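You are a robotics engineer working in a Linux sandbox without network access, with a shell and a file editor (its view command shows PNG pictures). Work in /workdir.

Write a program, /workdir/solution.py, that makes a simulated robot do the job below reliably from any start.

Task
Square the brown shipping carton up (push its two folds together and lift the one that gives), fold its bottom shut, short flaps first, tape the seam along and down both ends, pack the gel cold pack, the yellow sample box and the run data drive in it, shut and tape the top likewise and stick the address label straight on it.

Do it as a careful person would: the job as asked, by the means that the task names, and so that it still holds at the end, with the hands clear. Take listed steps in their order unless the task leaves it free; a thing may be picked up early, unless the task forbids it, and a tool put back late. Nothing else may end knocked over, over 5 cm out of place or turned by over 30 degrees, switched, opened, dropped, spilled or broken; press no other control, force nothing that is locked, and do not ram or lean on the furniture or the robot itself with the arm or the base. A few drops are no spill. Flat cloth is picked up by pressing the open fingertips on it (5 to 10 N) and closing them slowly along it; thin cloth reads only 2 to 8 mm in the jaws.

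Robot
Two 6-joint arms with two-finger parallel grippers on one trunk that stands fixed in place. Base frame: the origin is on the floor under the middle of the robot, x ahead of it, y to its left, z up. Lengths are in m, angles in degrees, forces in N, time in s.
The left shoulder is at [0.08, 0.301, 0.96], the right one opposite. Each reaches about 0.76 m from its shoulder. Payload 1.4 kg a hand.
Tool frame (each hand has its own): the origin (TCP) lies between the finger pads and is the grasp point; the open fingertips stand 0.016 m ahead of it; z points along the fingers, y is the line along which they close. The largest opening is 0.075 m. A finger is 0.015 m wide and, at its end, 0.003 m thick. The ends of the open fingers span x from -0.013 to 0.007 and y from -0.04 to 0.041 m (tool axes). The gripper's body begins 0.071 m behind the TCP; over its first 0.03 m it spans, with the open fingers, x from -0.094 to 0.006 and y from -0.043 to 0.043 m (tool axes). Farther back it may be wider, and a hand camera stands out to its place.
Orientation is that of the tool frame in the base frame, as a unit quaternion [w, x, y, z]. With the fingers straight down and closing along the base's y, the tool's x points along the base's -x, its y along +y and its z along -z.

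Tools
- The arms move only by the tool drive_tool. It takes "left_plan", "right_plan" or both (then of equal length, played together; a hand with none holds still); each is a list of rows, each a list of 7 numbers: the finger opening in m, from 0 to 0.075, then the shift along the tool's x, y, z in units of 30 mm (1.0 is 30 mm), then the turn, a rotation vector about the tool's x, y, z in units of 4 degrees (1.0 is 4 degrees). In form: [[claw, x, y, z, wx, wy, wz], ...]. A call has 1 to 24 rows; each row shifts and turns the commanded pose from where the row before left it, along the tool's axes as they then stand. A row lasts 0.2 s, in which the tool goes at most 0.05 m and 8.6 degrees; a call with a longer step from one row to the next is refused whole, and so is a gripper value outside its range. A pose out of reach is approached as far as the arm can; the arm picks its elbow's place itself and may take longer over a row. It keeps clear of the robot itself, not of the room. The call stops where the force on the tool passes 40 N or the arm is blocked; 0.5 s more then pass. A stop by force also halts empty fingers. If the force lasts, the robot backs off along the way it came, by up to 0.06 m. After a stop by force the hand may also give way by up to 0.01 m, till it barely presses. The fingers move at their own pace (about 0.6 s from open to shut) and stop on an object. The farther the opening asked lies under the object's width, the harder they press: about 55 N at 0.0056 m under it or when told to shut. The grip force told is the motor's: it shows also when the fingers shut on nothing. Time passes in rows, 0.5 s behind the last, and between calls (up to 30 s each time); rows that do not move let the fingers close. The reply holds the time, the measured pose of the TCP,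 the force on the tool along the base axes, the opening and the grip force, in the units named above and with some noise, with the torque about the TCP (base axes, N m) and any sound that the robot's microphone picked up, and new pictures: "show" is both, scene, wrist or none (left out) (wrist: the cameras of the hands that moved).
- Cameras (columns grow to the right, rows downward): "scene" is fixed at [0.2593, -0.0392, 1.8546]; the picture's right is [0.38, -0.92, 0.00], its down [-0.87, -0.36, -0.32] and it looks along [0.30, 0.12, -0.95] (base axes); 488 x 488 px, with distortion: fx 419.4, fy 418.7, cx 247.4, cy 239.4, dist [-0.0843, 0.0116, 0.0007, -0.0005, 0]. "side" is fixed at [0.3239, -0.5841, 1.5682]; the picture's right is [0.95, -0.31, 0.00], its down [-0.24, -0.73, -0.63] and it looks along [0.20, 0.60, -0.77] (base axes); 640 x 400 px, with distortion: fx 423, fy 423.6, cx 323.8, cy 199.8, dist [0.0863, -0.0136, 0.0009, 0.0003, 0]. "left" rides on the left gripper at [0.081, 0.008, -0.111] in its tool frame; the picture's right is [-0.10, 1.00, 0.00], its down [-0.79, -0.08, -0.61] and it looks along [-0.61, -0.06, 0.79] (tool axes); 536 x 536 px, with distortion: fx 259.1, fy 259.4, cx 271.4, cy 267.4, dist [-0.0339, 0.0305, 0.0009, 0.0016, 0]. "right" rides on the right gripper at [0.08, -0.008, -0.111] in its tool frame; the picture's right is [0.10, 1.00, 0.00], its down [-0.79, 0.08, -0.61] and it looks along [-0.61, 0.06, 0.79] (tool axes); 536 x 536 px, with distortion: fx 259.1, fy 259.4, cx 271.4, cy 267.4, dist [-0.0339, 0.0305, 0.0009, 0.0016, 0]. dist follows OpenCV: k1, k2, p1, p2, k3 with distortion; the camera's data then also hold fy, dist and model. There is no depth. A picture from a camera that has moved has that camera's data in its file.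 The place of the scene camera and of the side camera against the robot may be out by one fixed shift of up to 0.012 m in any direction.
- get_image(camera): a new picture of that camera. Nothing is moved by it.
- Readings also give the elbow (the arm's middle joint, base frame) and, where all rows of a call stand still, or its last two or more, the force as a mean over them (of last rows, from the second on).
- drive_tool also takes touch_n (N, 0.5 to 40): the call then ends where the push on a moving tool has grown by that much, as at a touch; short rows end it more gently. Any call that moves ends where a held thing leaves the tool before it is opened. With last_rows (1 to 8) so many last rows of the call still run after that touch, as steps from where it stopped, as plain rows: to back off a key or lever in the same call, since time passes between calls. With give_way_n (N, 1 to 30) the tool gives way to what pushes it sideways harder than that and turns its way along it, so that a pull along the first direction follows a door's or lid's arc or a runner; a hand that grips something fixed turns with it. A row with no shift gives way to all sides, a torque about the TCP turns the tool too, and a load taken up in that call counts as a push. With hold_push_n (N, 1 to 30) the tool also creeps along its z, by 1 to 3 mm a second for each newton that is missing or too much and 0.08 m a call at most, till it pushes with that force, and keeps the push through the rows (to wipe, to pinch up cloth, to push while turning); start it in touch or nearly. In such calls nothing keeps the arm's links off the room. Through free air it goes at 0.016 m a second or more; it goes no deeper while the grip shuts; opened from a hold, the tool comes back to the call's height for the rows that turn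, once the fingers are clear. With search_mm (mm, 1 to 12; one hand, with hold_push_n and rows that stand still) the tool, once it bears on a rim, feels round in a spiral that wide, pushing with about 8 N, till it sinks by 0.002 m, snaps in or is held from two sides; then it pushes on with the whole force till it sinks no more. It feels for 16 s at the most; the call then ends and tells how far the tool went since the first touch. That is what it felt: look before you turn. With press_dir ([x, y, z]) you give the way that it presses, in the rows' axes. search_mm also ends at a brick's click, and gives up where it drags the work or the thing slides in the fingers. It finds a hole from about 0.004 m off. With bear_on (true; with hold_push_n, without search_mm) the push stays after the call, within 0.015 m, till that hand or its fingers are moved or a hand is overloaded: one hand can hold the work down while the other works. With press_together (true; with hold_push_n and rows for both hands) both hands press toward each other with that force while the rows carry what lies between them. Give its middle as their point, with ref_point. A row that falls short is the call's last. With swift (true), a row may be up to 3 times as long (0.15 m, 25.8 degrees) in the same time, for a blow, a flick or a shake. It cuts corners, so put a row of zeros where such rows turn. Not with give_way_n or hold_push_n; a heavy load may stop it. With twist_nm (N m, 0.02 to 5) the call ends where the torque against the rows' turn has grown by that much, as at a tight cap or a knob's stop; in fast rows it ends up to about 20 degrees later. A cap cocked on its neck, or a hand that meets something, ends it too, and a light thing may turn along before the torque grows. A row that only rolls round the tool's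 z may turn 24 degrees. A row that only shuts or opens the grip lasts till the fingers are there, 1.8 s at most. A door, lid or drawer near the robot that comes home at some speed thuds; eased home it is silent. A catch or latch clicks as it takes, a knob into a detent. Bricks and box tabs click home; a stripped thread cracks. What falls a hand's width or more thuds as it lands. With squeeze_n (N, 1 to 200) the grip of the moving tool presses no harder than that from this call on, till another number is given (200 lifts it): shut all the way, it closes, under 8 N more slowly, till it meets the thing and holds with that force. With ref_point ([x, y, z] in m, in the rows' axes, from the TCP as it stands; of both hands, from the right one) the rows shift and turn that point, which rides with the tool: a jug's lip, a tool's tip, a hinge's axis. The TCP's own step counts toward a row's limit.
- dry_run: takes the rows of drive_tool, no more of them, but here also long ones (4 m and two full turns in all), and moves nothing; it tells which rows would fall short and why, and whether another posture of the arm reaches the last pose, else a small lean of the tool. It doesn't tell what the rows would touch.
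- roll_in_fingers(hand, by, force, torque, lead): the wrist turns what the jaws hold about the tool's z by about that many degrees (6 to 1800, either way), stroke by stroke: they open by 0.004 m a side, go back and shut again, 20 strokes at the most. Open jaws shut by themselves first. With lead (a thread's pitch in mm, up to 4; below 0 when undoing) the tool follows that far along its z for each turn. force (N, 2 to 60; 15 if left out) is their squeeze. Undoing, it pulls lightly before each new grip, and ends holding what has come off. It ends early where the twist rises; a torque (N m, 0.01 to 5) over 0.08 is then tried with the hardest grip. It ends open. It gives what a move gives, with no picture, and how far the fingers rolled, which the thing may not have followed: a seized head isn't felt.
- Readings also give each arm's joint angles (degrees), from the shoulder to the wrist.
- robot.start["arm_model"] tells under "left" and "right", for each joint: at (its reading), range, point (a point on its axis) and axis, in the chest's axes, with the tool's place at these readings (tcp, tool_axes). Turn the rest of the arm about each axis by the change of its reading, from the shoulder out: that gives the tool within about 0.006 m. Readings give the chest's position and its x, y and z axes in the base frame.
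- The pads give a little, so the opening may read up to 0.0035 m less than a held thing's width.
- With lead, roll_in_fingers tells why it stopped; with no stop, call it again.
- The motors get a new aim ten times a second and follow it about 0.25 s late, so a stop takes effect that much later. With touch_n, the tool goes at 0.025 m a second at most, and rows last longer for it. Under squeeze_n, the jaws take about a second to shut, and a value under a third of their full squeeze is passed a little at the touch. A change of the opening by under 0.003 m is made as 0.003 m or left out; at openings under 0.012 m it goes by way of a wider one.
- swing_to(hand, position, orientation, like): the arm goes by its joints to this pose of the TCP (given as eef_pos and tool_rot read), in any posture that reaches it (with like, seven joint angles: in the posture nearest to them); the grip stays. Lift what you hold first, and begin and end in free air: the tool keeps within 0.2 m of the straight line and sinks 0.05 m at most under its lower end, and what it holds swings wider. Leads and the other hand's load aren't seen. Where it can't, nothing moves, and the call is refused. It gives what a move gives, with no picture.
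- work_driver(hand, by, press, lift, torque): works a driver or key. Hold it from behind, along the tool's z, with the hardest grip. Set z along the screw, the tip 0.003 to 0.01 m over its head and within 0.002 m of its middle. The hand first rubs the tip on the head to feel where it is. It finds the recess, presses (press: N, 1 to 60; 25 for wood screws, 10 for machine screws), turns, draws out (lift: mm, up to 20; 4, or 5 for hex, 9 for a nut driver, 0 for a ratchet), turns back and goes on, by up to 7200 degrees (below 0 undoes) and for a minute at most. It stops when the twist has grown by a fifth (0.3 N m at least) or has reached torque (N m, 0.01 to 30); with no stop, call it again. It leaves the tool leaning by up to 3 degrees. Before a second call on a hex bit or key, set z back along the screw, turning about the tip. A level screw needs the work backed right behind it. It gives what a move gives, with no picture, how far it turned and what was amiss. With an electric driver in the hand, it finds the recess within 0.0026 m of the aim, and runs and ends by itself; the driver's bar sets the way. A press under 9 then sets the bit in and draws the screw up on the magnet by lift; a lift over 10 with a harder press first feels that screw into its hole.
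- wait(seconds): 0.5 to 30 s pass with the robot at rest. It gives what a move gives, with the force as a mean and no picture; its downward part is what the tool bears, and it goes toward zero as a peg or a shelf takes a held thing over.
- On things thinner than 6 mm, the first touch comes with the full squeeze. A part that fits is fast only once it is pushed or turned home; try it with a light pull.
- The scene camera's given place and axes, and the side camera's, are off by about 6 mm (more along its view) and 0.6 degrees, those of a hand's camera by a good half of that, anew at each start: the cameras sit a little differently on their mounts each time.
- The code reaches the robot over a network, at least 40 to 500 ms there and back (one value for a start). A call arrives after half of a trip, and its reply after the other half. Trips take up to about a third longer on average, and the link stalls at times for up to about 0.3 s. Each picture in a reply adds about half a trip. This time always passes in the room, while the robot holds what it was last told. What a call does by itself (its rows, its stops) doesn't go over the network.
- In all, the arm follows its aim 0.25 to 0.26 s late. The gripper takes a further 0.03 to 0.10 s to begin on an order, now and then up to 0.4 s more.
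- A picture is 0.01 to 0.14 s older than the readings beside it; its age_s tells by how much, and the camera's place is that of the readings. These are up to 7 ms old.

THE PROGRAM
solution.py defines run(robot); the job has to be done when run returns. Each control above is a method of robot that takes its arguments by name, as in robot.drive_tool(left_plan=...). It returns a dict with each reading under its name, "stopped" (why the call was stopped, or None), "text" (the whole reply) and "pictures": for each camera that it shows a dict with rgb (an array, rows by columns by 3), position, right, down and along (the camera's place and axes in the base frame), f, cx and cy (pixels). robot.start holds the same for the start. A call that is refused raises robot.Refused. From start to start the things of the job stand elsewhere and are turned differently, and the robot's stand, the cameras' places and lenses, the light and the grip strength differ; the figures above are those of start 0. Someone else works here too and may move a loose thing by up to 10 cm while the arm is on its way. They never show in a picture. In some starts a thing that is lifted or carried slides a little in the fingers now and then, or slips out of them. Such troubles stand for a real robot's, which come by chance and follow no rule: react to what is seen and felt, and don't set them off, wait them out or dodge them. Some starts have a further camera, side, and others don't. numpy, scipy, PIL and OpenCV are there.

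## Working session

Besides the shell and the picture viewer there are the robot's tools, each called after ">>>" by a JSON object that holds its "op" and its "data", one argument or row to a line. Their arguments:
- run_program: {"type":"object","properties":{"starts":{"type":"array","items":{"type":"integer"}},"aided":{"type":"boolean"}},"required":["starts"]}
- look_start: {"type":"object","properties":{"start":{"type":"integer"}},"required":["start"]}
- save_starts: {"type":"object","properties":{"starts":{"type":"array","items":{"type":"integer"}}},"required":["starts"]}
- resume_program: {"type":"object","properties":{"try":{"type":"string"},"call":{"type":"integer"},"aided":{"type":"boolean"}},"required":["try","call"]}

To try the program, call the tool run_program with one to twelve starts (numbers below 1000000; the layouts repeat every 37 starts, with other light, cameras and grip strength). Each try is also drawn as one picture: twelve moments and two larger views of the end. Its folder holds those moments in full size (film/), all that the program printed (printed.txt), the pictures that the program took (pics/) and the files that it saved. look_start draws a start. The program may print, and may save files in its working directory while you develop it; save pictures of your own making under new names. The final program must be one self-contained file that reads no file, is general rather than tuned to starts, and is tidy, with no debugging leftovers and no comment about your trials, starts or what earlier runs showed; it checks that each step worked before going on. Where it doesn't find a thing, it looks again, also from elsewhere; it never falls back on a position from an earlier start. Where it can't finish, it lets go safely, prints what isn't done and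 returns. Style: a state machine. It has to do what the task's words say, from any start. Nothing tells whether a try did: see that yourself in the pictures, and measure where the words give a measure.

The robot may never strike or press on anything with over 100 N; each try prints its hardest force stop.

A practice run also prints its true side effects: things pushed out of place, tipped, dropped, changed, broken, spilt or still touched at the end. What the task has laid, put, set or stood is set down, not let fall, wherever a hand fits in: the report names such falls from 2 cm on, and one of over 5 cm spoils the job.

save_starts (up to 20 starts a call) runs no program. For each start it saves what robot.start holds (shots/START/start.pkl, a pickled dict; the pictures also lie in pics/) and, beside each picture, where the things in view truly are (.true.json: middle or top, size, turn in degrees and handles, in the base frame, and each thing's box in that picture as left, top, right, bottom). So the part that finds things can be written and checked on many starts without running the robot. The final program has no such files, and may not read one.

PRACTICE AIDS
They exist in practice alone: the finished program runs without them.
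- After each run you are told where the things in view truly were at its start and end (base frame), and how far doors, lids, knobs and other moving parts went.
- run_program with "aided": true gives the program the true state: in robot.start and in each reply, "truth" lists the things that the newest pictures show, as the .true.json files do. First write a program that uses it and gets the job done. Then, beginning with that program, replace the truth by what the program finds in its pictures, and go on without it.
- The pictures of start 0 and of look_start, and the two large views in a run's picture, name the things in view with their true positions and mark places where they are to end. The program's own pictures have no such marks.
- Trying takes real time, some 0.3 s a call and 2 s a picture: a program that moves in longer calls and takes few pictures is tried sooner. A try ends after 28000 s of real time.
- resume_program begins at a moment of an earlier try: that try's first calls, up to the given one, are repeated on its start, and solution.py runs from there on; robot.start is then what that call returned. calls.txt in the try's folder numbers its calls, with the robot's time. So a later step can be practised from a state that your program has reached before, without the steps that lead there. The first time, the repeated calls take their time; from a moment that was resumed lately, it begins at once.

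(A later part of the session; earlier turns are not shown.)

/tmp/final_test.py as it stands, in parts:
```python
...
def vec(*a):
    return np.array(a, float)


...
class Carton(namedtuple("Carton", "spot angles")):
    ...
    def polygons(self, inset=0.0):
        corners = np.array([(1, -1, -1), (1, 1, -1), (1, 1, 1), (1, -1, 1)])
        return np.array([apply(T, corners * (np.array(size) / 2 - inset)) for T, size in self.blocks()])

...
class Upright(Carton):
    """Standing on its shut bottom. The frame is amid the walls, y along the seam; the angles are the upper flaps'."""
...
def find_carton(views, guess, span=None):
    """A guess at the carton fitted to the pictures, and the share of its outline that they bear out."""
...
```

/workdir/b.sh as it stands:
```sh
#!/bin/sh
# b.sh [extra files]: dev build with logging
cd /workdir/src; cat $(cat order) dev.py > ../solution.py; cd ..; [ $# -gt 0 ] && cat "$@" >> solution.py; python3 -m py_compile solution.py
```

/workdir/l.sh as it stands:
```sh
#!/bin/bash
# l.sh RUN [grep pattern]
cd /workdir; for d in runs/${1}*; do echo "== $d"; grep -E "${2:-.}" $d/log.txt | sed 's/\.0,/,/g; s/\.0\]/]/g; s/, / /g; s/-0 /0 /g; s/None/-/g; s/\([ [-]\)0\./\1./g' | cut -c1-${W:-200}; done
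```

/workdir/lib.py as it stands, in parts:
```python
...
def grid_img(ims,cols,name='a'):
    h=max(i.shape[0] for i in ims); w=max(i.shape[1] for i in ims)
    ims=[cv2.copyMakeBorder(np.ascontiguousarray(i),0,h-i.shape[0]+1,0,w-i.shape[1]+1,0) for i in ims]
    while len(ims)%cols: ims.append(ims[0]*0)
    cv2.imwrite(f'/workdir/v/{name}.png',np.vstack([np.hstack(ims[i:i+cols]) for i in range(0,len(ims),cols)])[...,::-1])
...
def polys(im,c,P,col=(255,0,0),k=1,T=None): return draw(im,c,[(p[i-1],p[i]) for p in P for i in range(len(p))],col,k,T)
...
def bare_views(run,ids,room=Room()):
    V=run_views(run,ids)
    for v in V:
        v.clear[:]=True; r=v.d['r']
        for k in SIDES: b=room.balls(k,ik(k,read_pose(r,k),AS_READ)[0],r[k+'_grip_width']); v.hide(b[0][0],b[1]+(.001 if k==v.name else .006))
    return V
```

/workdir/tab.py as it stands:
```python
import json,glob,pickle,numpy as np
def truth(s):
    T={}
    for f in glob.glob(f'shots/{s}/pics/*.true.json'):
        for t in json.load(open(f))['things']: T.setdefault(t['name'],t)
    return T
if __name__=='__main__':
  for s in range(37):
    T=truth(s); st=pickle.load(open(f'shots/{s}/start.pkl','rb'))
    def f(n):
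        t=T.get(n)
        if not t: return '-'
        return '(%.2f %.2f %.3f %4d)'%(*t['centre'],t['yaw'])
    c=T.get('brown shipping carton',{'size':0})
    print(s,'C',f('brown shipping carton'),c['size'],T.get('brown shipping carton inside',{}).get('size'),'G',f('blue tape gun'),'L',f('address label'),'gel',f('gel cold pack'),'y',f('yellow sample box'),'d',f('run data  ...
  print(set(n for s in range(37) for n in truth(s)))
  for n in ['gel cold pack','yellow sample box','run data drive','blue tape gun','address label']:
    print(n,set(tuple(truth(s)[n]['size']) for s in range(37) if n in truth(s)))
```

>>> {"op": "run_program", "data": {
  "starts": [222,227,243,245,242,247,248,238,230,236,254,256],
  "aided": true
}}

```text
start 222: the program ran to its end; ended at 1404 s after 908 calls; force stops 0; side effects: none; picture: runs/101_start222/film.png
truly, at the start (base frame, m): brown shipping carton middle [0.522, 0.199, 0.742], turned -80.0 degrees; gel cold pack middle [0.635, 0.452, 0.757], turned 14.0 degrees; brown shipping carton inside top [0.479, 0.191, 0.828], turned -80.0 degrees; yellow sample box middle [0.623, 0.543, 0.765], turned 10.0 degrees; run data drive middle [0.612, 0.634, 0.754], turned 7.0 degrees; address label middle [0.559, -0.351, 0.821], turned -91.0 degrees; brown shipping carton back bottom flap middle [0.461, 0.015, 0.752], turned to 0.0 degrees (shut 90.0, open 0.0); brown shipping carton left bottom flap middle [0.428, 0.217, 0.749], turned to 0.0 degrees (shut 90.0, open 0.0); brown shipping carton right bottom flap middle [0.471, -0.019, 0.745], turned to -0.0 degrees (shut 90.0, open 0.0); brown shipping carton front bottom flap middle [0.43, 0.182, 0.742], turned to 0.0 degrees (shut 90.0, open 0.0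); brown shipping carton left wall middle [0.516, 0.233, 0.749], turned to 2.0 degrees (shut 90.0, open 0.0); brown shipping carton back wall middle [0.553, 0.032, 0.752], turned to 178.0 degrees (shut 90.0, open 0.0); brown shipping carton right wall middle [0.559, -0.003, 0.745], turned to 2.0 degrees (shut 90.0, open 0.0); brown shipping carton left top flap middle [0.605, 0.25, 0.749], turned to 0.0 degrees (shut 90.0, open 0.0); brown shipping carton front top flap middle [0.615, 0.216, 0.742], turned to 0.0 degrees (shut 90.0, open 0.0); brown shipping carton back top flap middle [0.645, 0.049, 0.752], turned to 0.0 degrees (shut 90.0, open 0.0)
truly, at the end (base frame, m): brown shipping carton middle [0.55, 0.14, 0.792], turned -49.0 degrees; address label middle [0.456, 0.057, 0.846], turned 40.0 degrees
truly, parts that move: brown shipping carton back bottom flap turns from 90 (shut) to 0 (open) degrees: 0 at the start, -8.6 to 90.3 on the way, 90 at the end; brown shipping carton left bottom flap turns from 90 (shut) to 0 (open) degrees: 0 at the start, 0 to 156 on the way, 89.7 at the end; brown shipping carton right bottom flap turns from 90 (shut) to 0 (open) degrees: -0 at the start, -0 to 154.2 on the way, 89.7 at the end; brown shipping carton front bottom flap turns from 90 (shut) to 0 (open) degrees: 0 at the start, 0 to 90.3 on the way, 90 at the end; brown shipping carton left wall turns from 90 (shut) to 0 (open) degrees: 2 at the start, 2 to 135 on the way, 89.1 at the end; brown shipping carton back wall turns from 90 (shut) to 0 (open) degrees: 178 at the start, 45 to 178 on the way, 90.9 at the end; brown shipping carton right wall turns from 90 (shut) to 0 (open) degrees: 2 at the start, 2 to 135 on the way, 89.1 at the end; brown shipping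 carton left top flap turns from 90 (shut) to 0 (open) degrees: 0 at the start, -0.6 to 155.5 on the way, 89.7 at the end

start 227: the program ran to its end; ended at 1126 s after 832 calls; force stops 0; side effects: none; picture: runs/101_start227/film.png
truly, at the start (base frame, m): brown shipping carton middle [0.524, 0.144, 0.742], turned -96.0 degrees; gel cold pack middle [0.47, 0.533, 0.757], turned -106.0 degrees; brown shipping carton inside top [0.48, 0.148, 0.828], turned -96.0 degrees; yellow sample box middle [0.555, 0.498, 0.765], turned -109.0 degrees; run data drive middle [0.64, 0.463, 0.754], turned -113.0 degrees; address label middle [0.464, -0.379, 0.821], turned -92.0 degrees; brown shipping carton back bottom flap middle [0.414, -0.016, 0.752], turned to 0.0 degrees (shut 90.0, open 0.0); brown shipping carton right bottom flap middle [0.415, -0.052, 0.745], turned to -0.0 degrees (shut 90.0, open 0.0); brown shipping carton front bottom flap middle [0.431, 0.153, 0.742], turned to 0.0 degrees (shut 90.0, open 0.0); brown shipping carton back wall middle [0.508, -0.025, 0.752], turned to 178.0 degrees (shut 90.0, open 0.0); brown shipping carton right wall middle [0.504, -0.06, 0.745], turned to 2.0 degrees (shut 90.0, open 0.0); brown shipping carton left bottom flap middle [0.438, 0.187, 0.749], turned to 0.0 degrees (shut 90.0, open 0.0); brown shipping carton left wall middle [0.528, 0.179, 0.749], turned to 2.0 degrees (shut 90.0, open 0.0); blue tape gun middle [0.514, -0.227, 0.774], turned 8.0 degrees; brown shipping carton back top flap middle [0.601, -0.034, 0.752], turned to 0.0 degrees (shut 90.0, open 0.0); brown shipping carton front top flap middle [0.618, 0.135, 0.742], turned to 0.0 degrees (shut 90.0, open 0.0)
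truly, at the end (base frame, m): brown shipping carton middle [0.515, 0.195, 0.792], turned -38.0 degrees; address label middle [0.438, 0.095, 0.845], turned 49.0 degrees; label feeder middle [0.49, -0.381, 0.782], turned -92.0 degrees; brown shipping carton left wall middle [0.367, 0.2, 0.792], turned to 88.1 degrees (shut 90.0, open 0.0); brown shipping carton left top flap middle [0.402, 0.174, 0.839], turned to 90.0 degrees (shut 90.0, open 0.0)
truly, parts that move: brown shipping carton back bottom flap turns from 90 (shut) to 0 (open) degrees: 0 at the start, -7.5 to 90.3 on the way, 90 at the end; brown shipping carton right bottom flap turns from 90 (shut) to 0 (open) degrees: -0 at the start, -0 to 154.1 on the way, 89.7 at the end; brown shipping carton front bottom flap turns from 90 (shut) to 0 (open) degrees: 0 at the start, 0 to 90.3 on the way, 90 at the end; brown shipping carton back wall turns from 90 (shut) to 0 (open) degrees: 178 at the start, 45 to 178 on the way, 91.9 at the end; brown shipping carton right wall turns from 90 (shut) to 0 (open) degrees: 2 at the start, 2 to 135 on the way, 88.1 at the end; brown shipping carton left bottom flap turns from 90 (shut) to 0 (open) degrees: 0 at the start, 0 to 155.2 on the way, 89.7 at the end; brown shipping carton left wall turns from 90 (shut) to 0 (open) degrees: 2 at the start, 2 to 135 on the way, 88.1 at the end; brown shipping carton back top flap turns from 90 (shut) to 0 (open) degrees: 0 at the start, -2.2 to 90.3 on the way, 90.2 at the end

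start 243: the program ran to its end; ended at 1354 s after 846 calls; force stops 0; side effects: none; picture: runs/101_start243/film.png
truly, at the start (base frame, m): brown shipping carton middle [0.544, 0.141, 0.742], turned -126.0 degrees; gel cold pack middle [0.622, 0.538, 0.757], turned 111.0 degrees; brown shipping carton inside top [0.508, 0.168, 0.828], turned -126.0 degrees; yellow sample box middle [0.533, 0.514, 0.765], turned 108.0 degrees; run data drive middle [0.444, 0.491, 0.754], turned 104.0 degrees; address label middle [0.407, -0.39, 0.821], turned -101.0 degrees; brown shipping carton right bottom flap middle [0.351, 0.029, 0.745], turned to -0.0 degrees (shut 90.0, open 0.0); brown shipping carton back bottom flap middle [0.368, 0.059, 0.752], turned to 0.0 degrees (shut 90.0, open 0.0); brown shipping carton back wall middle [0.444, 0.004, 0.752], turned to 178.0 degrees (shut 90.0, open 0.0); brown shipping carton back top flap middle [0.52, -0.051, 0.752], turned to 0.0 degrees (shut 90.0, open 0.0); brown shipping carton front bottom flap middle [0.468, 0.197, 0.742], turned to 0.0 degrees (shut 90.0, open 0.0); brown shipping carton left bottom flap middle [0.492, 0.223, 0.749], turned to 0.0 degrees (shut 90.0, open 0.0); blue tape gun middle [0.48, -0.247, 0.774], turned -1.0 degrees; outgoing goods board middle [0.533, 0.514, 0.742], turned 105.0 degrees; brown shipping carton left wall middle [0.565, 0.17, 0.749], turned to 2.0 degrees (shut 90.0, open 0.0); brown shipping carton front top flap middle [0.62, 0.086, 0.742], turned to 0.0 degrees (shut 90.0, open 0.0)
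truly, at the end (base frame, m): brown shipping carton middle [0.496, 0.096, 0.792], turned -55.0 degrees; address label middle [0.398, 0.011, 0.845], turned 32.0 degrees; label feeder middle [0.419, -0.372, 0.782], turned -102.0 degrees; outgoing goods board middle [0.533, 0.514, 0.742], turned 105.0 degrees; packing tool board middle [0.476, -0.323, 0.742], turned -102.0 degrees
truly, parts that move: brown shipping carton right bottom flap turns from 90 (shut) to 0 (open) degrees: -0 at the start, -0 to 153.7 on the way, 89.7 at the end; brown shipping carton back bottom flap turns from 90 (shut) to 0 (open) degrees: 0 at the start, -7.8 to 90.3 on the way, 90 at the end; brown shipping carton back wall turns from 90 (shut) to 0 (open) degrees: 178 at the start, 45 to 178 on the way, 92.3 at the end; brown shipping carton back top flap turns from 90 (shut) to 0 (open) degrees: 0 at the start, 0 to 90.4 on the way, 90.3 at the end; brown shipping carton front bottom flap turns from 90 (shut) to 0 (open) degrees: 0 at the start, 0 to 90.3 on the way, 90 at the end; brown shipping carton left bottom flap turns from 90 (shut) to 0 (open) degrees: 0 at the start, 0 to 157.3 on the way, 89.7 at the end; brown shipping carton left wall turns from 90 (shut) to 0 (open) degrees: 2 at the start, 2 to 135 on the way, 87.7 at the end; brown shipping carton front top flap turns from 90 (shut) to 0 (open) degrees: 0 at the start, -0.1 to 90.3 on the way, 90.2 at the end

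start 245: the program ran to its end; ended at 1018 s after 694 calls; force stops 0; side effects: none; picture: runs/101_start245/film.png
truly, at the start (base frame, m): brown shipping carton middle [0.366, 0.08, 0.742], turned -110.0 degrees; gel cold pack middle [0.444, 0.504, 0.757], turned 177.0 degrees; brown shipping carton inside top [0.324, 0.095, 0.828], turned -110.0 degrees; yellow sample box middle [0.428, 0.413, 0.765], turned 173.0 degrees; run data drive middle [0.412, 0.323, 0.754], turned 169.0 degrees; address label middle [0.327, -0.468, 0.821], turned -94.0 degrees; brown shipping carton back bottom flap middle [0.22, -0.048, 0.752], turned to 0.0 degrees (shut 90.0, open 0.0); brown shipping carton back wall middle [0.308, -0.08, 0.752], turned to 178.0 degrees (shut 90.0, open 0.0); brown shipping carton right bottom flap middle [0.212, -0.082, 0.745], turned to -0.0 degrees (shut 90.0, open 0.0); brown shipping carton right wall middle [0.296, -0.113, 0.745], turned to 2.0 degrees (shut 90.0, open 0.0); brown shipping carton front bottom flap middle [0.278, 0.112, 0.742], turned to 0.0 degrees (shut 90.0, open 0.0); brown shipping carton back top flap middle [0.397, -0.112, 0.752], turned to 0.0 degrees (shut 90.0, open 0.0); brown shipping carton left bottom flap middle [0.294, 0.144, 0.749], turned to 0.0 degrees (shut 90.0, open 0.0); brown shipping carton left wall middle [0.378, 0.113, 0.749], turned to 2.0 degrees (shut 90.0, open 0.0); brown shipping carton right top flap middle [0.381, -0.143, 0.745], turned to -0.0 degrees (shut 90.0, open 0.0); brown shipping carton front top flap middle [0.454, 0.048, 0.742], turned to 0.0 degrees (shut 90.0, open 0.0)
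truly, at the end (base frame, m): brown shipping carton middle [0.451, 0.071, 0.792], turned -60.0 degrees; address label middle [0.327, -0.468, 0.821], turned -94.0 degrees; brown shipping carton back top flap middle [0.305, -0.023, 0.886], turned to 0.3 degrees (shut 90.0, open 0.0); brown shipping carton left top flap middle [0.338, 0.094, 0.852], turned to 72.9 degrees (shut 90.0, open 0.0); brown shipping carton front top flap middle [0.451, 0.071, 0.886], turned to 0.3 degrees (shut 90.0, open 0.0); brown shipping carton right top flap middle [0.417, -0.045, 0.837], turned to 93.4 degrees (shut 90.0, open 0.0); brown shipping carton back wall middle [0.305, -0.023, 0.792], turned to 92.3 degrees (shut 90.0, open 0.0); brown shipping carton left wall middle [0.316, 0.129, 0.792], turned to 87.7 degrees (shut 90.0, open 0.0); brown shipping carton back bottom flap middle [0.342, -0.001, 0.742], turned to 90.0 degrees (shut 90.0, open 0.0); brown shipping carton right wall middle [0.44, -0.081, 0.792], turned to 87.7 degrees (shut 90.0, open 0.0); brown shipping carton right bottom flap middle [0.416, -0.045, 0.745], turned to 89.7 degrees (shut 90.0, open 0.0); label feeder middle [0.353, -0.47, 0.782], turned -94.0 degrees; carton leaflet middle [0.658, 0.063, 0.873], turned -90.0 degrees; packing tool board middle [0.388, -0.397, 0.742], turned -94.0 degrees; blue tape gun middle [0.518, -0.463, 0.774], turned 58.0 degrees
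truly, parts that move: brown shipping carton back bottom flap turns from 90 (shut) to 0 (open) degrees: 0 at the start, -8.6 to 90.3 on the way, 90 at the end; brown shipping carton back wall turns from 90 (shut) to 0 (open) degrees: 178 at the start, 45 to 178 on the way, 92.3 at the end; brown shipping carton right bottom flap turns from 90 (shut) to 0 (open) degrees: -0 at the start, -0 to 157.6 on the way, 89.7 at the end; brown shipping carton right wall turns from 90 (shut) to 0 (open) degrees: 2 at the start, 2 to 135 on the way, 87.7 at the end; brown shipping carton front bottom flap turns from 90 (shut) to 0 (open) degrees: 0 at the start, 0 to 90.3 on the way, 90 at the end; brown shipping carton back top flap turns from 90 (shut) to 0 (open) degrees: 0 at the start, -1.7 to 2 on the way, 0.3 at the end; brown shipping carton left bottom flap turns from 90 (shut) to 0 (open) degrees: 0 at the start, 0 to 158.4 on the way, 89.7 at the end; brown shipping carton left wall turns from 90 (shut) to 0 (open) degrees: 2 at the start, 2 to 135 on the way, 87.7 at the end

start 242: the program ran to its end; ended at 1205 s after 791 calls; force stops 0; side effects: none; picture: runs/101_start242/film.png
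truly, at the start (base frame, m): brown shipping carton middle [0.511, 0.126, 0.742], turned -91.0 degrees; gel cold pack middle [0.623, 0.53, 0.757], turned 127.0 degrees; brown shipping carton inside top [0.466, 0.127, 0.828], turned -91.0 degrees; yellow sample box middle [0.544, 0.483, 0.765], turned 124.0 degrees; run data drive middle [0.465, 0.436, 0.754], turned 120.0 degrees; address label middle [0.475, -0.414, 0.821], turned -91.0 degrees; brown shipping carton back bottom flap middle [0.414, -0.042, 0.752], turned to 0.0 degrees (shut 90.0, open 0.0); brown shipping carton right bottom flap middle [0.417, -0.077, 0.745], turned to -0.0 degrees (shut 90.0, open 0.0); brown shipping carton front bottom flap middle [0.417, 0.128, 0.742], turned to 0.0 degrees (shut 90.0, open 0.0); brown shipping carton left bottom flap middle [0.422, 0.163, 0.749], turned to 0.0 degrees (shut 90.0, open 0.0); brown shipping carton back wall middle [0.508, -0.044, 0.752], turned to 178.0 degrees (shut 90.0, open 0.0); brown shipping carton right wall middle [0.507, -0.079, 0.745], turned to 2.0 degrees (shut 90.0, open 0.0); brown shipping carton left wall middle [0.512, 0.161, 0.749], turned to 2.0 degrees (shut 90.0, open 0.0); brown shipping carton back top flap middle [0.601, -0.046, 0.752], turned to 0.0 degrees (shut 90.0, open 0.0); blue tape gun middle [0.522, -0.261, 0.774], turned 9.0 degrees; brown shipping carton front top flap middle [0.605, 0.124, 0.742], turned to 0.0 degrees (shut 90.0, open 0.0)
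truly, at the end (base frame, m): brown shipping carton middle [0.522, 0.085, 0.792], turned -46.0 degrees; address label middle [0.426, -0.01, 0.845], turned 43.0 degrees; label feeder middle [0.501, -0.415, 0.782], turned -91.0 degrees; outgoing goods board middle [0.544, 0.483, 0.742], turned 121.0 degrees
truly, parts that move: brown shipping carton back bottom flap turns from 90 (shut) to 0 (open) degrees: 0 at the start, -8.4 to 90.3 on the way, 90 at the end; brown shipping carton right bottom flap turns from 90 (shut) to 0 (open) degrees: -0 at the start, -0 to 154.5 on the way, 89.7 at the end; brown shipping carton front bottom flap turns from 90 (shut) to 0 (open) degrees: 0 at the start, 0 to 90.3 on the way, 90 at the end; brown shipping carton left bottom flap turns from 90 (shut) to 0 (open) degrees: 0 at the start, 0 to 151.8 on the way, 89.7 at the end; brown shipping carton back wall turns from 90 (shut) to 0 (open) degrees: 178 at the start, 45 to 178 on the way, 91.9 at the end; brown shipping carton right wall turns from 90 (shut) to 0 (open) degrees: 2 at the start, 2 to 135 on the way, 88.1 at the end; brown shipping carton left wall turns from 90 (shut) to 0 (open) degrees: 2 at the start, 2 to 135 on the way, 88.1 at the end; brown shipping carton back top flap turns from 90 (shut) to 0 (open) degrees: 0 at the start, 0 to 90.3 on the way, 90.2 at the end

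start 247: the program ran to its end; ended at 1012 s after 742 calls; force stops 0; side effects: none; picture: runs/101_start247/film.png
truly, at the start (base frame, m): brown shipping carton middle [0.516, 0.068, 0.742], turned -84.0 degrees; gel cold pack middle [0.4, 0.388, 0.757], turned -106.0 degrees; brown shipping carton inside top [0.471, 0.064, 0.829], turned -84.0 degrees; yellow sample box middle [0.485, 0.352, 0.765], turned -110.0 degrees; run data drive middle [0.57, 0.317, 0.754], turned -113.0 degrees; address label middle [0.474, -0.506, 0.821], turned -90.0 degrees; outgoing goods board middle [0.485, 0.352, 0.742], turned -113.0 degrees; brown shipping carton back bottom flap middle [0.439, -0.11, 0.752], turned to 0.0 degrees (shut 90.0, open 0.0); brown shipping carton left bottom flap middle [0.423, 0.094, 0.749], turned to 0.0 degrees (shut 90.0, open 0.0); brown shipping carton right bottom flap middle [0.447, -0.145, 0.745], turned to -0.0 degrees (shut 90.0, open 0.0); brown shipping carton front bottom flap middle [0.422, 0.059, 0.742], turned to -0.0 degrees (shut 90.0, open 0.0); brown shipping carton left wall middle [0.512, 0.103, 0.749], turned to 2.0 degrees (shut 90.0, open 0.0); brown shipping carton back wall middle [0.533, -0.101, 0.752], turned to 178.0 degrees (shut 90.0, open 0.0); brown shipping carton right wall middle [0.536, -0.136, 0.745], turned to 2.0 degrees (shut 90.0, open 0.0); brown shipping carton left top flap middle [0.602, 0.112, 0.749], turned to 0.0 degrees (shut 90.0, open 0.0); brown shipping carton front top flap middle [0.609, 0.078, 0.742], turned to -0.0 degrees (shut 90.0, open 0.0)
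truly, at the end (base frame, m): brown shipping carton middle [0.508, 0.085, 0.792], turned -45.0 degrees; address label middle [0.418, -0.006, 0.845], turned 44.0 degrees; label feeder middle [0.494, -0.502, 0.782], turned -89.0 degrees; outgoing goods board middle [0.485, 0.352, 0.742], turned -113.0 degrees; packing tool board middle [0.528, -0.43, 0.742], turned -90.0 degrees; blue tape gun middle [0.517, -0.352, 0.774], turned 10.0 degrees
truly, parts that move: brown shipping carton back bottom flap turns from 90 (shut) to 0 (open) degrees: 0 at the start, -8.4 to 90.3 on the way, 90 at the end; brown shipping carton left bottom flap turns from 90 (shut) to 0 (open) degrees: 0 at the start, 0 to 154 on the way, 89.7 at the end; brown shipping carton right bottom flap turns from 90 (shut) to 0 (open) degrees: -0 at the start, -0 to 159.1 on the way, 89.7 at the end; brown shipping carton front bottom flap turns from 90 (shut) to 0 (open) degrees: -0 at the start, -0 to 90.3 on the way, 90 at the end; brown shipping carton left wall turns from 90 (shut) to 0 (open) degrees: 2 at the start, 2 to 135 on the way, 88.2 at the end; brown shipping carton back wall turns from 90 (shut) to 0 (open) degrees: 178 at the start, 45 to 178 on the way, 91.8 at the end; brown shipping carton right wall turns from 90 (shut) to 0 (open) degrees: 2 at the start, 2 to 135 on the way, 88.2 at the end; brown shipping carton left top flap turns from 90 (shut) to 0 (open) degrees: 0 at the start, 0 to 156.9 on the way, 89.9 at the end

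start 248: the program ran to its end; ended at 1387 s after 779 calls; force stops 0; side effects: none; picture: runs/101_start248/film.png
truly, at the start (base frame, m): brown shipping carton middle [0.532, 0.107, 0.742], turned -95.0 degrees; gel cold pack middle [0.554, 0.478, 0.757], turned 112.0 degrees; brown shipping carton inside top [0.488, 0.11, 0.828], turned -95.0 degrees; yellow sample box middle [0.466, 0.453, 0.765], turned 109.0 degrees; run data drive middle [0.377, 0.428, 0.754], turned 105.0 degrees; address label middle [0.469, -0.439, 0.821], turned -89.0 degrees; brown shipping carton back bottom flap middle [0.424, -0.055, 0.752], turned to 0.0 degrees (shut 90.0, open 0.0); brown shipping carton right bottom flap middle [0.425, -0.09, 0.745], turned to -0.0 degrees (shut 90.0, open 0.0); brown shipping carton front bottom flap middle [0.439, 0.115, 0.742], turned to 0.0 degrees (shut 90.0, open 0.0); brown shipping carton left bottom flap middle [0.446, 0.149, 0.749], turned to 0.0 degrees (shut 90.0, open 0.0); brown shipping carton back wall middle [0.518, -0.063, 0.752], turned to 178.0 degrees (shut 90.0, open 0.0); brown shipping carton right wall middle [0.515, -0.098, 0.745], turned to 2.0 degrees (shut 90.0, open 0.0); outgoing goods board middle [0.466, 0.453, 0.742], turned 106.0 degrees; brown shipping carton left wall middle [0.535, 0.142, 0.749], turned to 2.0 degrees (shut 90.0, open 0.0); brown shipping carton back top flap middle [0.611, -0.071, 0.752], turned to 0.0 degrees (shut 90.0, open 0.0); blue tape gun middle [0.511, -0.285, 0.774], turned 11.0 degrees
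truly, at the end (base frame, m): brown shipping carton middle [0.528, 0.126, 0.792], turned -45.0 degrees; address label middle [0.436, 0.032, 0.845], turned 45.0 degrees; label feeder middle [0.494, -0.439, 0.782], turned -90.0 degrees; outgoing goods board middle [0.466, 0.453, 0.742], turned 106.0 degrees; packing tool board middle [0.523, -0.364, 0.742], turned -89.0 degrees
truly, parts that move: brown shipping carton back bottom flap turns from 90 (shut) to 0 (open) degrees: 0 at the start, -7.9 to 90.3 on the way, 90 at the end; brown shipping carton right bottom flap turns from 90 (shut) to 0 (open) degrees: -0 at the start, -0 to 155.2 on the way, 89.7 at the end; brown shipping carton front bottom flap turns from 90 (shut) to 0 (open) degrees: 0 at the start, 0 to 90.3 on the way, 90 at the end; brown shipping carton left bottom flap turns from 90 (shut) to 0 (open) degrees: 0 at the start, 0 to 157.4 on the way, 89.7 at the end; brown shipping carton back wall turns from 90 (shut) to 0 (open) degrees: 178 at the start, 45 to 178 on the way, 92.3 at the end; brown shipping carton right wall turns from 90 (shut) to 0 (open) degrees: 2 at the start, 2 to 135 on the way, 87.7 at the end; brown shipping carton left wall turns from 90 (shut) to 0 (open) degrees: 2 at the start, 2 to 135 on the way, 87.7 at the end; brown shipping carton back top flap turns from 90 (shut) to 0 (open) degrees: 0 at the start, -1 to 90.4 on the way, 90.2 at the end

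start 238: the program ran to its end; ended at 1136 s after 742 calls; force stops 0; side effects: none; picture: runs/101_start238/film.png
truly, at the start (base frame, m): brown shipping carton middle [0.534, 0.075, 0.742], turned -93.0 degrees; gel cold pack middle [0.571, 0.456, 0.757], turned 151.0 degrees; brown shipping carton inside top [0.49, 0.078, 0.828], turned -93.0 degrees; yellow sample box middle [0.518, 0.381, 0.765], turned 147.0 degrees; run data drive middle [0.464, 0.307, 0.754], turned 144.0 degrees; address label middle [0.439, -0.512, 0.821], turned -98.0 degrees; brown shipping carton back bottom flap middle [0.431, -0.089, 0.752], turned to 0.0 degrees (shut 90.0, open 0.0); brown shipping carton right bottom flap middle [0.433, -0.124, 0.745], turned to -0.0 degrees (shut 90.0, open 0.0); brown shipping carton front bottom flap middle [0.441, 0.08, 0.742], turned to 0.0 degrees (shut 90.0, open 0.0); brown shipping carton back wall middle [0.525, -0.094, 0.752], turned to 178.0 degrees (shut 90.0, open 0.0); brown shipping carton left bottom flap middle [0.447, 0.115, 0.749], turned to 0.0 degrees (shut 90.0, open 0.0); brown shipping carton right wall middle [0.523, -0.13, 0.745], turned to 2.0 degrees (shut 90.0, open 0.0); brown shipping carton left wall middle [0.536, 0.11, 0.749], turned to 2.0 degrees (shut 90.0, open 0.0); brown shipping carton back top flap middle [0.619, -0.1, 0.752], turned to 0.0 degrees (shut 90.0, open 0.0); brown shipping carton right top flap middle [0.613, -0.135, 0.745], turned to -0.0 degrees (shut 90.0, open 0.0); outgoing goods board middle [0.518, 0.381, 0.742], turned 144.0 degrees
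truly, at the end (base frame, m): brown shipping carton middle [0.523, 0.049, 0.792], turned -51.0 degrees; address label middle [0.422, -0.037, 0.845], turned 37.0 degrees; label feeder middle [0.466, -0.518, 0.782], turned -99.0 degrees; packing tool board middle [0.505, -0.447, 0.742], turned -98.0 degrees; blue tape gun middle [0.51, -0.367, 0.774], turned 1.0 degrees; outgoing goods board middle [0.518, 0.383, 0.742], turned 144.0 degrees
truly, parts that move: brown shipping carton back bottom flap turns from 90 (shut) to 0 (open) degrees: 0 at the start, -8 to 90.3 on the way, 90 at the end; brown shipping carton right bottom flap turns from 90 (shut) to 0 (open) degrees: -0 at the start, -0 to 159.1 on the way, 89.7 at the end; brown shipping carton front bottom flap turns from 90 (shut) to 0 (open) degrees: 0 at the start, 0 to 90.3 on the way, 90 at the end; brown shipping carton back wall turns from 90 (shut) to 0 (open) degrees: 178 at the start, 45 to 178 on the way, 92.3 at the end; brown shipping carton left bottom flap turns from 90 (shut) to 0 (open) degrees: 0 at the start, 0 to 153.8 on the way, 89.7 at the end; brown shipping carton right wall turns from 90 (shut) to 0 (open) degrees: 2 at the start, 2 to 135 on the way, 87.7 at the end; brown shipping carton left wall turns from 90 (shut) to 0 (open) degrees: 2 at the start, 2 to 135 on the way, 87.7 at the end; brown shipping carton back top flap turns from 90 (shut) to 0 (open) degrees: 0 at the start, 0 to 90.3 on the way, 90.2 at the end

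start 230: the program ran to its end; ended at 1338 s after 827 calls; force stops 0; side effects: none; picture: runs/101_start230/film.png
truly, at the start (base frame, m): brown shipping carton middle [0.382, 0.119, 0.742], turned -66.0 degrees; gel cold pack middle [0.293, 0.345, 0.757], turned 17.0 degrees; brown shipping carton inside top [0.341, 0.1, 0.828], turned -66.0 degrees; yellow sample box middle [0.276, 0.435, 0.765], turned 14.0 degrees; run data drive middle [0.259, 0.525, 0.754], turned 10.0 degrees; address label middle [0.36, -0.436, 0.821], turned -95.0 degrees; label feeder middle [0.386, -0.438, 0.782], turned -95.0 degrees; blue tape gun middle [0.417, -0.286, 0.774], turned 5.0 degrees; packing tool board middle [0.421, -0.365, 0.742], turned -95.0 degrees; brown shipping carton left wall middle [0.367, 0.151, 0.749], turned to 2.0 degrees (shut 90.0, open 0.0); outgoing goods board middle [0.276, 0.435, 0.742], turned 11.0 degrees; brown shipping carton left bottom flap middle [0.285, 0.114, 0.749], turned to 0.0 degrees (shut 90.0, open 0.0); brown shipping carton left top flap middle [0.45, 0.187, 0.749], turned to 0.0 degrees (shut 90.0, open 0.0); brown shipping carton front bottom flap middle [0.296, 0.081, 0.742], turned to 0.0 degrees (shut 90.0, open 0.0); brown shipping carton front top flap middle [0.467, 0.156, 0.742], turned to 0.0 degrees (shut 90.0, open 0.0); brown shipping carton right bottom flap middle [0.382, -0.105, 0.745], turned to -0.0 degrees (shut 90.0, open 0.0)
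truly, at the end (base frame, m): brown shipping carton middle [0.494, 0.076, 0.792], turned -53.0 degrees; address label middle [0.392, -0.005, 0.845], turned 36.0 degrees; outgoing goods board middle [0.276, 0.435, 0.742], turned 11.0 degrees; label feeder middle [0.389, -0.441, 0.782], turned -96.0 degrees; packing tool board middle [0.422, -0.368, 0.742], turned -95.0 degrees; blue tape gun middle [0.421, -0.287, 0.774], turned 5.0 degrees
truly, parts that move: brown shipping carton left wall turns from 90 (shut) to 0 (open) degrees: 2 at the start, 2 to 135 on the way, 88.1 at the end; brown shipping carton left bottom flap turns from 90 (shut) to 0 (open) degrees: 0 at the start, 0 to 151.4 on the way, 89.7 at the end; brown shipping carton left top flap turns from 90 (shut) to 0 (open) degrees: 0 at the start, -0.4 to 155.1 on the way, 89.9 at the end; brown shipping carton front bottom flap turns from 90 (shut) to 0 (open) degrees: 0 at the start, -0.7 to 90.3 on the way, 90 at the end; brown shipping carton front top flap turns from 90 (shut) to 0 (open) degrees: 0 at the start, 0 to 90 on the way, 89.9 at the end; brown shipping carton right bottom flap turns from 90 (shut) to 0 (open) degrees: -0 at the start, -0 to 154.3 on the way, 89.7 at the end; brown shipping carton back bottom flap turns from 90 (shut) to 0 (open) degrees: 0 at the start, -8.8 to 90.3 on the way, 90 at the end; brown shipping carton back wall turns from 90 (shut) to 0 (open) degrees: 178 at the start, 45 to 178 on the way, 91.9 at the end

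start 236: the program ran to its end; ended at 1118 s after 787 calls; force stops 0; side effects: none; picture: runs/101_start236/film.png
truly, at the start (base frame, m): brown shipping carton middle [0.39, 0.223, 0.742], turned -66.0 degrees; gel cold pack middle [0.412, 0.591, 0.757], turned 136.0 degrees; brown shipping carton inside top [0.349, 0.205, 0.828], turned -66.0 degrees; yellow sample box middle [0.341, 0.533, 0.765], turned 132.0 degrees; run data drive middle [0.27, 0.474, 0.754], turned 129.0 degrees; address label middle [0.406, -0.328, 0.821], turned -83.0 degrees; brown shipping carton back bottom flap middle [0.373, 0.029, 0.752], turned to 0.0 degrees (shut 90.0, open 0.0); brown shipping carton front bottom flap middle [0.304, 0.185, 0.742], turned to 0.0 degrees (shut 90.0, open 0.0); brown shipping carton right bottom flap middle [0.391, -0.001, 0.745], turned to -0.0 degrees (shut 90.0, open 0.0); brown shipping carton left bottom flap middle [0.293, 0.218, 0.749], turned to 0.0 degrees (shut 90.0, open 0.0); brown shipping carton back wall middle [0.459, 0.068, 0.752], turned to 178.0 degrees (shut 90.0, open 0.0); brown shipping carton left wall middle [0.376, 0.255, 0.749], turned to 2.0 degrees (shut 90.0, open 0.0); outgoing goods board middle [0.341, 0.533, 0.742], turned 129.0 degrees; brown shipping carton left top flap middle [0.458, 0.291, 0.749], turned to 0.0 degrees (shut 90.0, open 0.0); brown shipping carton front top flap middle [0.476, 0.261, 0.742], turned to 0.0 degrees (shut 90.0, open 0.0); blue tape gun middle [0.43, -0.17, 0.774], turned 17.0 degrees
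truly, at the end (base frame, m): brown shipping carton middle [0.47, 0.165, 0.792], turned -33.0 degrees; address label middle [0.401, 0.056, 0.845], turned 58.0 degrees; outgoing goods board middle [0.341, 0.533, 0.742], turned 129.0 degrees; label feeder middle [0.392, -0.286, 0.782], turned -93.0 degrees; brown shipping carton left wall middle [0.323, 0.157, 0.792], turned to 87.7 degrees (shut 90.0, open 0.0); brown shipping carton left top flap middle [0.36, 0.135, 0.839], turned to 89.9 degrees (shut 90.0, open 0.0)
truly, parts that move: brown shipping carton back bottom flap turns from 90 (shut) to 0 (open) degrees: 0 at the start, -8.6 to 90.3 on the way, 90 at the end; brown shipping carton front bottom flap turns from 90 (shut) to 0 (open) degrees: 0 at the start, 0 to 90.3 on the way, 90 at the end; brown shipping carton right bottom flap turns from 90 (shut) to 0 (open) degrees: -0 at the start, -0 to 157.8 on the way, 89.7 at the end; brown shipping carton left bottom flap turns from 90 (shut) to 0 (open) degrees: 0 at the start, 0 to 154.1 on the way, 89.7 at the end; brown shipping carton back wall turns from 90 (shut) to 0 (open) degrees: 178 at the start, 45 to 178 on the way, 92.3 at the end; brown shipping carton left wall turns from 90 (shut) to 0 (open) degrees: 2 at the start, 2 to 135 on the way, 87.7 at the end; brown shipping carton left top flap turns from 90 (shut) to 0 (open) degrees: 0 at the start, 0 to 152.5 on the way, 89.9 at the end; brown shipping carton front top flap turns from 90 (shut) to 0 (open) degrees: 0 at the start, -0.9 to 90.3 on the way, 90.2 at the end

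start 254: the program ran to its end; ended at 1354 s after 823 calls; force stops 0; side effects: none; picture: runs/101_start254/film.png
truly, at the start (base frame, m): brown shipping carton middle [0.423, 0.151, 0.742], turned -87.0 degrees; gel cold pack middle [0.347, 0.422, 0.757], turned -63.0 degrees; brown shipping carton inside top [0.379, 0.148, 0.828], turned -87.0 degrees; yellow sample box middle [0.433, 0.454, 0.765], turned -67.0 degrees; run data drive middle [0.519, 0.486, 0.754], turned -70.0 degrees; address label middle [0.284, -0.37, 0.821], turned -97.0 degrees; brown shipping carton back bottom flap middle [0.339, -0.024, 0.752], turned to 0.0 degrees (shut 90.0, open 0.0); brown shipping carton back wall middle [0.433, -0.019, 0.752], turned to 178.0 degrees (shut 90.0, open 0.0); brown shipping carton front bottom flap middle [0.329, 0.146, 0.742], turned to 0.0 degrees (shut 90.0, open 0.0); brown shipping carton left bottom flap middle [0.331, 0.181, 0.749], turned to 0.0 degrees (shut 90.0, open 0.0); blue tape gun middle [0.346, -0.223, 0.774], turned 3.0 degrees; brown shipping carton left wall middle [0.421, 0.186, 0.749], turned to 2.0 degrees (shut 90.0, open 0.0); brown shipping carton back top flap middle [0.526, -0.013, 0.752], turned to 0.0 degrees (shut 90.0, open 0.0); outgoing goods board middle [0.433, 0.454, 0.742], turned -70.0 degrees; brown shipping carton front top flap middle [0.517, 0.156, 0.742], turned to 0.0 degrees (shut 90.0, open 0.0); brown shipping carton left top flap middle [0.511, 0.191, 0.749], turned to 0.0 degrees (shut 90.0, open 0.0)
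truly, at the end (base frame, m): brown shipping carton middle [0.438, 0.081, 0.792], turned -28.0 degrees; address label middle [0.372, -0.034, 0.845], turned -118.0 degrees; label feeder middle [0.309, -0.373, 0.782], turned -98.0 degrees; outgoing goods board middle [0.433, 0.454, 0.742], turned -70.0 degrees; packing tool board middle [0.348, -0.303, 0.742], turned -97.0 degrees; blue tape gun middle [0.35, -0.231, 0.774], turned 1.0 degrees
truly, parts that move: brown shipping carton back bottom flap turns from 90 (shut) to 0 (open) degrees: 0 at the start, -8.3 to 90.3 on the way, 90 at the end; brown shipping carton back wall turns from 90 (shut) to 0 (open) degrees: 178 at the start, 45 to 178 on the way, 92.3 at the end; brown shipping carton front bottom flap turns from 90 (shut) to 0 (open) degrees: 0 at the start, -0.4 to 90.3 on the way, 90 at the end; brown shipping carton left bottom flap turns from 90 (shut) to 0 (open) degrees: 0 at the start, 0 to 155.3 on the way, 89.7 at the end; brown shipping carton left wall turns from 90 (shut) to 0 (open) degrees: 2 at the start, 2 to 135 on the way, 87.7 at the end; brown shipping carton back top flap turns from 90 (shut) to 0 (open) degrees: 0 at the start, 0 to 90.3 on the way, 90.2 at the end; brown shipping carton front top flap turns from 90 (shut) to 0 (open) degrees: 0 at the start, -0.1 to 90.3 on the way, 90.2 at the end; brown shipping carton left top flap turns from 90 (shut) to 0 (open) degrees: 0 at the start, 0 to 155.7 on the way, 92.3 at the end

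start 256: the program ran to its end; ended at 1151 s after 790 calls; force stops 0; side effects: none; picture: runs/101_start256/film.png
truly, at the start (base frame, m): brown shipping carton middle [0.406, 0.135, 0.742], turned -85.0 degrees; gel cold pack middle [0.516, 0.445, 0.757], turned 84.0 degrees; brown shipping carton inside top [0.361, 0.131, 0.828], turned -85.0 degrees; yellow sample box middle [0.427, 0.466, 0.765], turned 80.0 degrees; run data drive middle [0.337, 0.487, 0.754], turned 76.0 degrees; address label middle [0.407, -0.405, 0.821], turned -96.0 degrees; brown shipping carton back bottom flap middle [0.326, -0.042, 0.752], turned to 0.0 degrees (shut 90.0, open 0.0); brown shipping carton front bottom flap middle [0.312, 0.127, 0.742], turned to 0.0 degrees (shut 90.0, open 0.0); brown shipping carton back wall middle [0.419, -0.035, 0.752], turned to 178.0 degrees (shut 90.0, open 0.0); brown shipping carton left bottom flap middle [0.313, 0.162, 0.749], turned to 0.0 degrees (shut 90.0, open 0.0); brown shipping carton left wall middle [0.403, 0.17, 0.749], turned to 2.0 degrees (shut 90.0, open 0.0); brown shipping carton back top flap middle [0.513, -0.027, 0.752], turned to 0.0 degrees (shut 90.0, open 0.0); brown shipping carton right top flap middle [0.512, -0.063, 0.745], turned to -0.0 degrees (shut 90.0, open 0.0); outgoing goods board middle [0.427, 0.466, 0.742], turned 77.0 degrees; brown shipping carton front top flap middle [0.499, 0.142, 0.742], turned to 0.0 degrees (shut 90.0, open 0.0); brown shipping carton left top flap middle [0.493, 0.177, 0.749], turned to 0.0 degrees (shut 90.0, open 0.0)
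truly, at the end (base frame, m): brown shipping carton middle [0.515, 0.081, 0.792], turned -58.0 degrees; address label middle [0.405, 0.012, 0.845], turned 32.0 degrees; label feeder middle [0.392, -0.352, 0.782], turned -102.0 degrees; outgoing goods board middle [0.427, 0.466, 0.742], turned 77.0 degrees; packing tool board middle [0.467, -0.335, 0.742], turned -96.0 degrees
truly, parts that move: brown shipping carton back bottom flap turns from 90 (shut) to 0 (open) degrees: 0 at the start, -8.6 to 90.3 on the way, 90 at the end; brown shipping carton front bottom flap turns from 90 (shut) to 0 (open) degrees: 0 at the start, 0 to 90.3 on the way, 90 at the end; brown shipping carton back wall turns from 90 (shut) to 0 (open) degrees: 178 at the start, 45 to 178 on the way, 90.8 at the end; brown shipping carton left bottom flap turns from 90 (shut) to 0 (open) degrees: 0 at the start, 0 to 158.8 on the way, 89.7 at the end; brown shipping carton left wall turns from 90 (shut) to 0 (open) degrees: 2 at the start, 2 to 135 on the way, 89.2 at the end; brown shipping carton back top flap turns from 90 (shut) to 0 (open) degrees: 0 at the start, 0 to 90.3 on the way, 90.2 at the end; brown shipping carton right top flap turns from 90 (shut) to 0 (open) degrees: -0 at the start, -0 to 154 on the way, 89.9 at the end; brown shipping carton front top flap turns from 90 (shut) to 0 (open) degrees: 0 at the start, -1.9 to 90.3 on the way, 90.2 at the end
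```

```bash
cd /workdir; W=160 ./l.sh 101 '!! [^f]|END|GiveUp|Error' | tr '\n' ';' | sed 's/== runs\//\n/g'; echo; W=190 ./l.sh 101_start245 | sed -n '/upper/,$p' | grep -v -E '^(rating|glance|find|gun|station)' | sed 's/tilt 90 wall//; s/ b \[[^]]*\]//; s/ sim.*//; s/ tcp.*//' | head -60
```

```text
101_start222;!! again the tape gun missed the carton;END done #908 real 3813;
101_start227;END done #832 real 3234;
101_start230;!! again the yellow sample box wasn't gripped;END done #827 real 3574;
101_start236;!! again a thing has slipped out of the fingers;!! again something lies under the tape gun;END done #787 real 3292;
101_start238;END done #742 real 3184;
101_start242;END done #791 real 3346;
101_start243;!! again a thing has slipped out of the fingers;!! again a thing has slipped out of the fingers;END done #846 real 3590;
101_start245;END short_flaps #694 real 2789;
101_start247;END done #742 real 3013;
101_start248;END done #779 real 3643;
101_start254;!! again a hand met something hard;END done #823 real 3613;
101_start256;!! again something lies under the tape gun;END done #790 real 3276;
upper run data drive True [.034 .01]
upper yellow sample box True [-.034 0]
STATE short_flaps #468
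reached [116.277 162.126]
SEE p179 Upright [.378 .024 30.181] [2 66 -1 8] .71 sk 3 | in [.376 .027 .748 30]  88 t [66 92 0 0]
STATE short_flaps #497
STATE shift_goods #497
item run da p183 [35 12 -12] yaw 0 tilt 0 [.771 .789]
item run da p184 [35 12 -12] yaw 0 tilt 0 [.771 .789]
STATE short_flaps #508
reached [115.362 159.39]
SEE p192 Upright [.378 .025 30.279] [1 68 -1 7] .69 sk 3 | in [.376 .027 .748 30]  88 t [68 94 0 0]
STATE short_flaps #533
STATE shift_goods #533
item yellow p196 [-40 2 -25] yaw 0 tilt 0 [.747 .787]
item yellow p197 [-40 2 -25] yaw 0 tilt 0 [.747 .787]
STATE short_flaps #544
reached [117.377 159.01]
SEE p205 Upright [.378 .024 30.257] [2 69 -1 7] .69 sk 3 | in [.376 .027 .748 30]  88 t [70 94 0 0]
STATE short_flaps #570
STATE shift_goods #570
item run da p209 [35 25 -12] yaw 1 tilt 0 [.771 .789]
item run da p210 [35 25 -12] yaw 1 tilt 0 [.771 .789]
STATE short_flaps #583
reached [117.43 157.07]
SEE p218 Upright [.378 .025 30.322] [2 70 -1 9] .68 sk 3 | in [.376 .027 .748 30]  88 t [82 93 0 0]
STATE short_flaps #608
STATE shift_goods #608
item yellow p222 [-39 8 -26] yaw 1 tilt 3 [.743 .788]
item yellow p223 [-39 8 -26] yaw 1 tilt 3 [.743 .788]
STATE short_flaps #619
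reached [121.106 154.832]
SEE p231 Upright [.378 .025 30.308] [2 72 0 7] .69 sk 3 | in [.376 .027 .748 30]  88 t [73 94 0 0]
STATE short_flaps #645
STATE shift_goods #645
item run da p235 [37 39 -12] yaw 1 tilt 0 [.771 .789]
item run da p236 [37 39 -12] yaw 1 tilt 0 [.771 .789]
STATE short_flaps #656
reached [115.414 159.057]
SEE p244 Upright [.378 .025 30.231] [2 73 -1 7] .68 sk 3 | in [.376 .027 .748 30]  88 t [83 93 0 0]
STATE short_flaps #683
STATE shift_goods #683
item yellow p248 [-38 21 -26] yaw 1 tilt 4 [.743 .789]
item yellow p249 [-38 21 -26] yaw 1 tilt 4 [.743 .789]
STATE short_flaps #694
END short_flaps #694 real 2789
```

```bash
cd /workdir; ./b.sh; cat > /tmp/t.py <<'E'
from lib import *
V=bare_views('101_start245',[176,177,178,179]); x=vec(.378,.024,30); ims=[v.rgb.copy() for v in V]
for a,col in (((0,66,0,98),(0,255,0)),((0,66,0,1),(255,0,0))):
    c,s=find_carton(V,Upright(x,a)); print(c,s,[ (v.name,round(find_carton([v],c)[1],2)) for v in V])
    for im,v in zip(ims,V): polys(im,v,c.polygons()[[7]] if a[3]<5 else c.polygons(),col)
grid_img([(im*(.5+.5*v.clear[...,None])).astype(np.uint8) for im,v in zip(ims,V)],4)
E
./p /tmp/t.py
```

```text
Upright(spot=array([ 0.378,  0.024, 30.089]), angles=array([ 1.941, 66.247, -1.263, 97.351])) 0.6938271604938272 [('left', np.float64(0.83)), ('right', np.float64(0.91)), ('scene', np.float64(0.76)), ('side', np.float64(0.94))]
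Upright(spot=array([ 0.378,  0.024, 30.177]), angles=array([ 1.733, 66.241, -0.598,  7.546])) 0.703125 [('left', np.float64(0.76)), ('right', np.float64(0.92)), ('scene', np.float64(0.79)), ('side', np.float64(0.85))]
```

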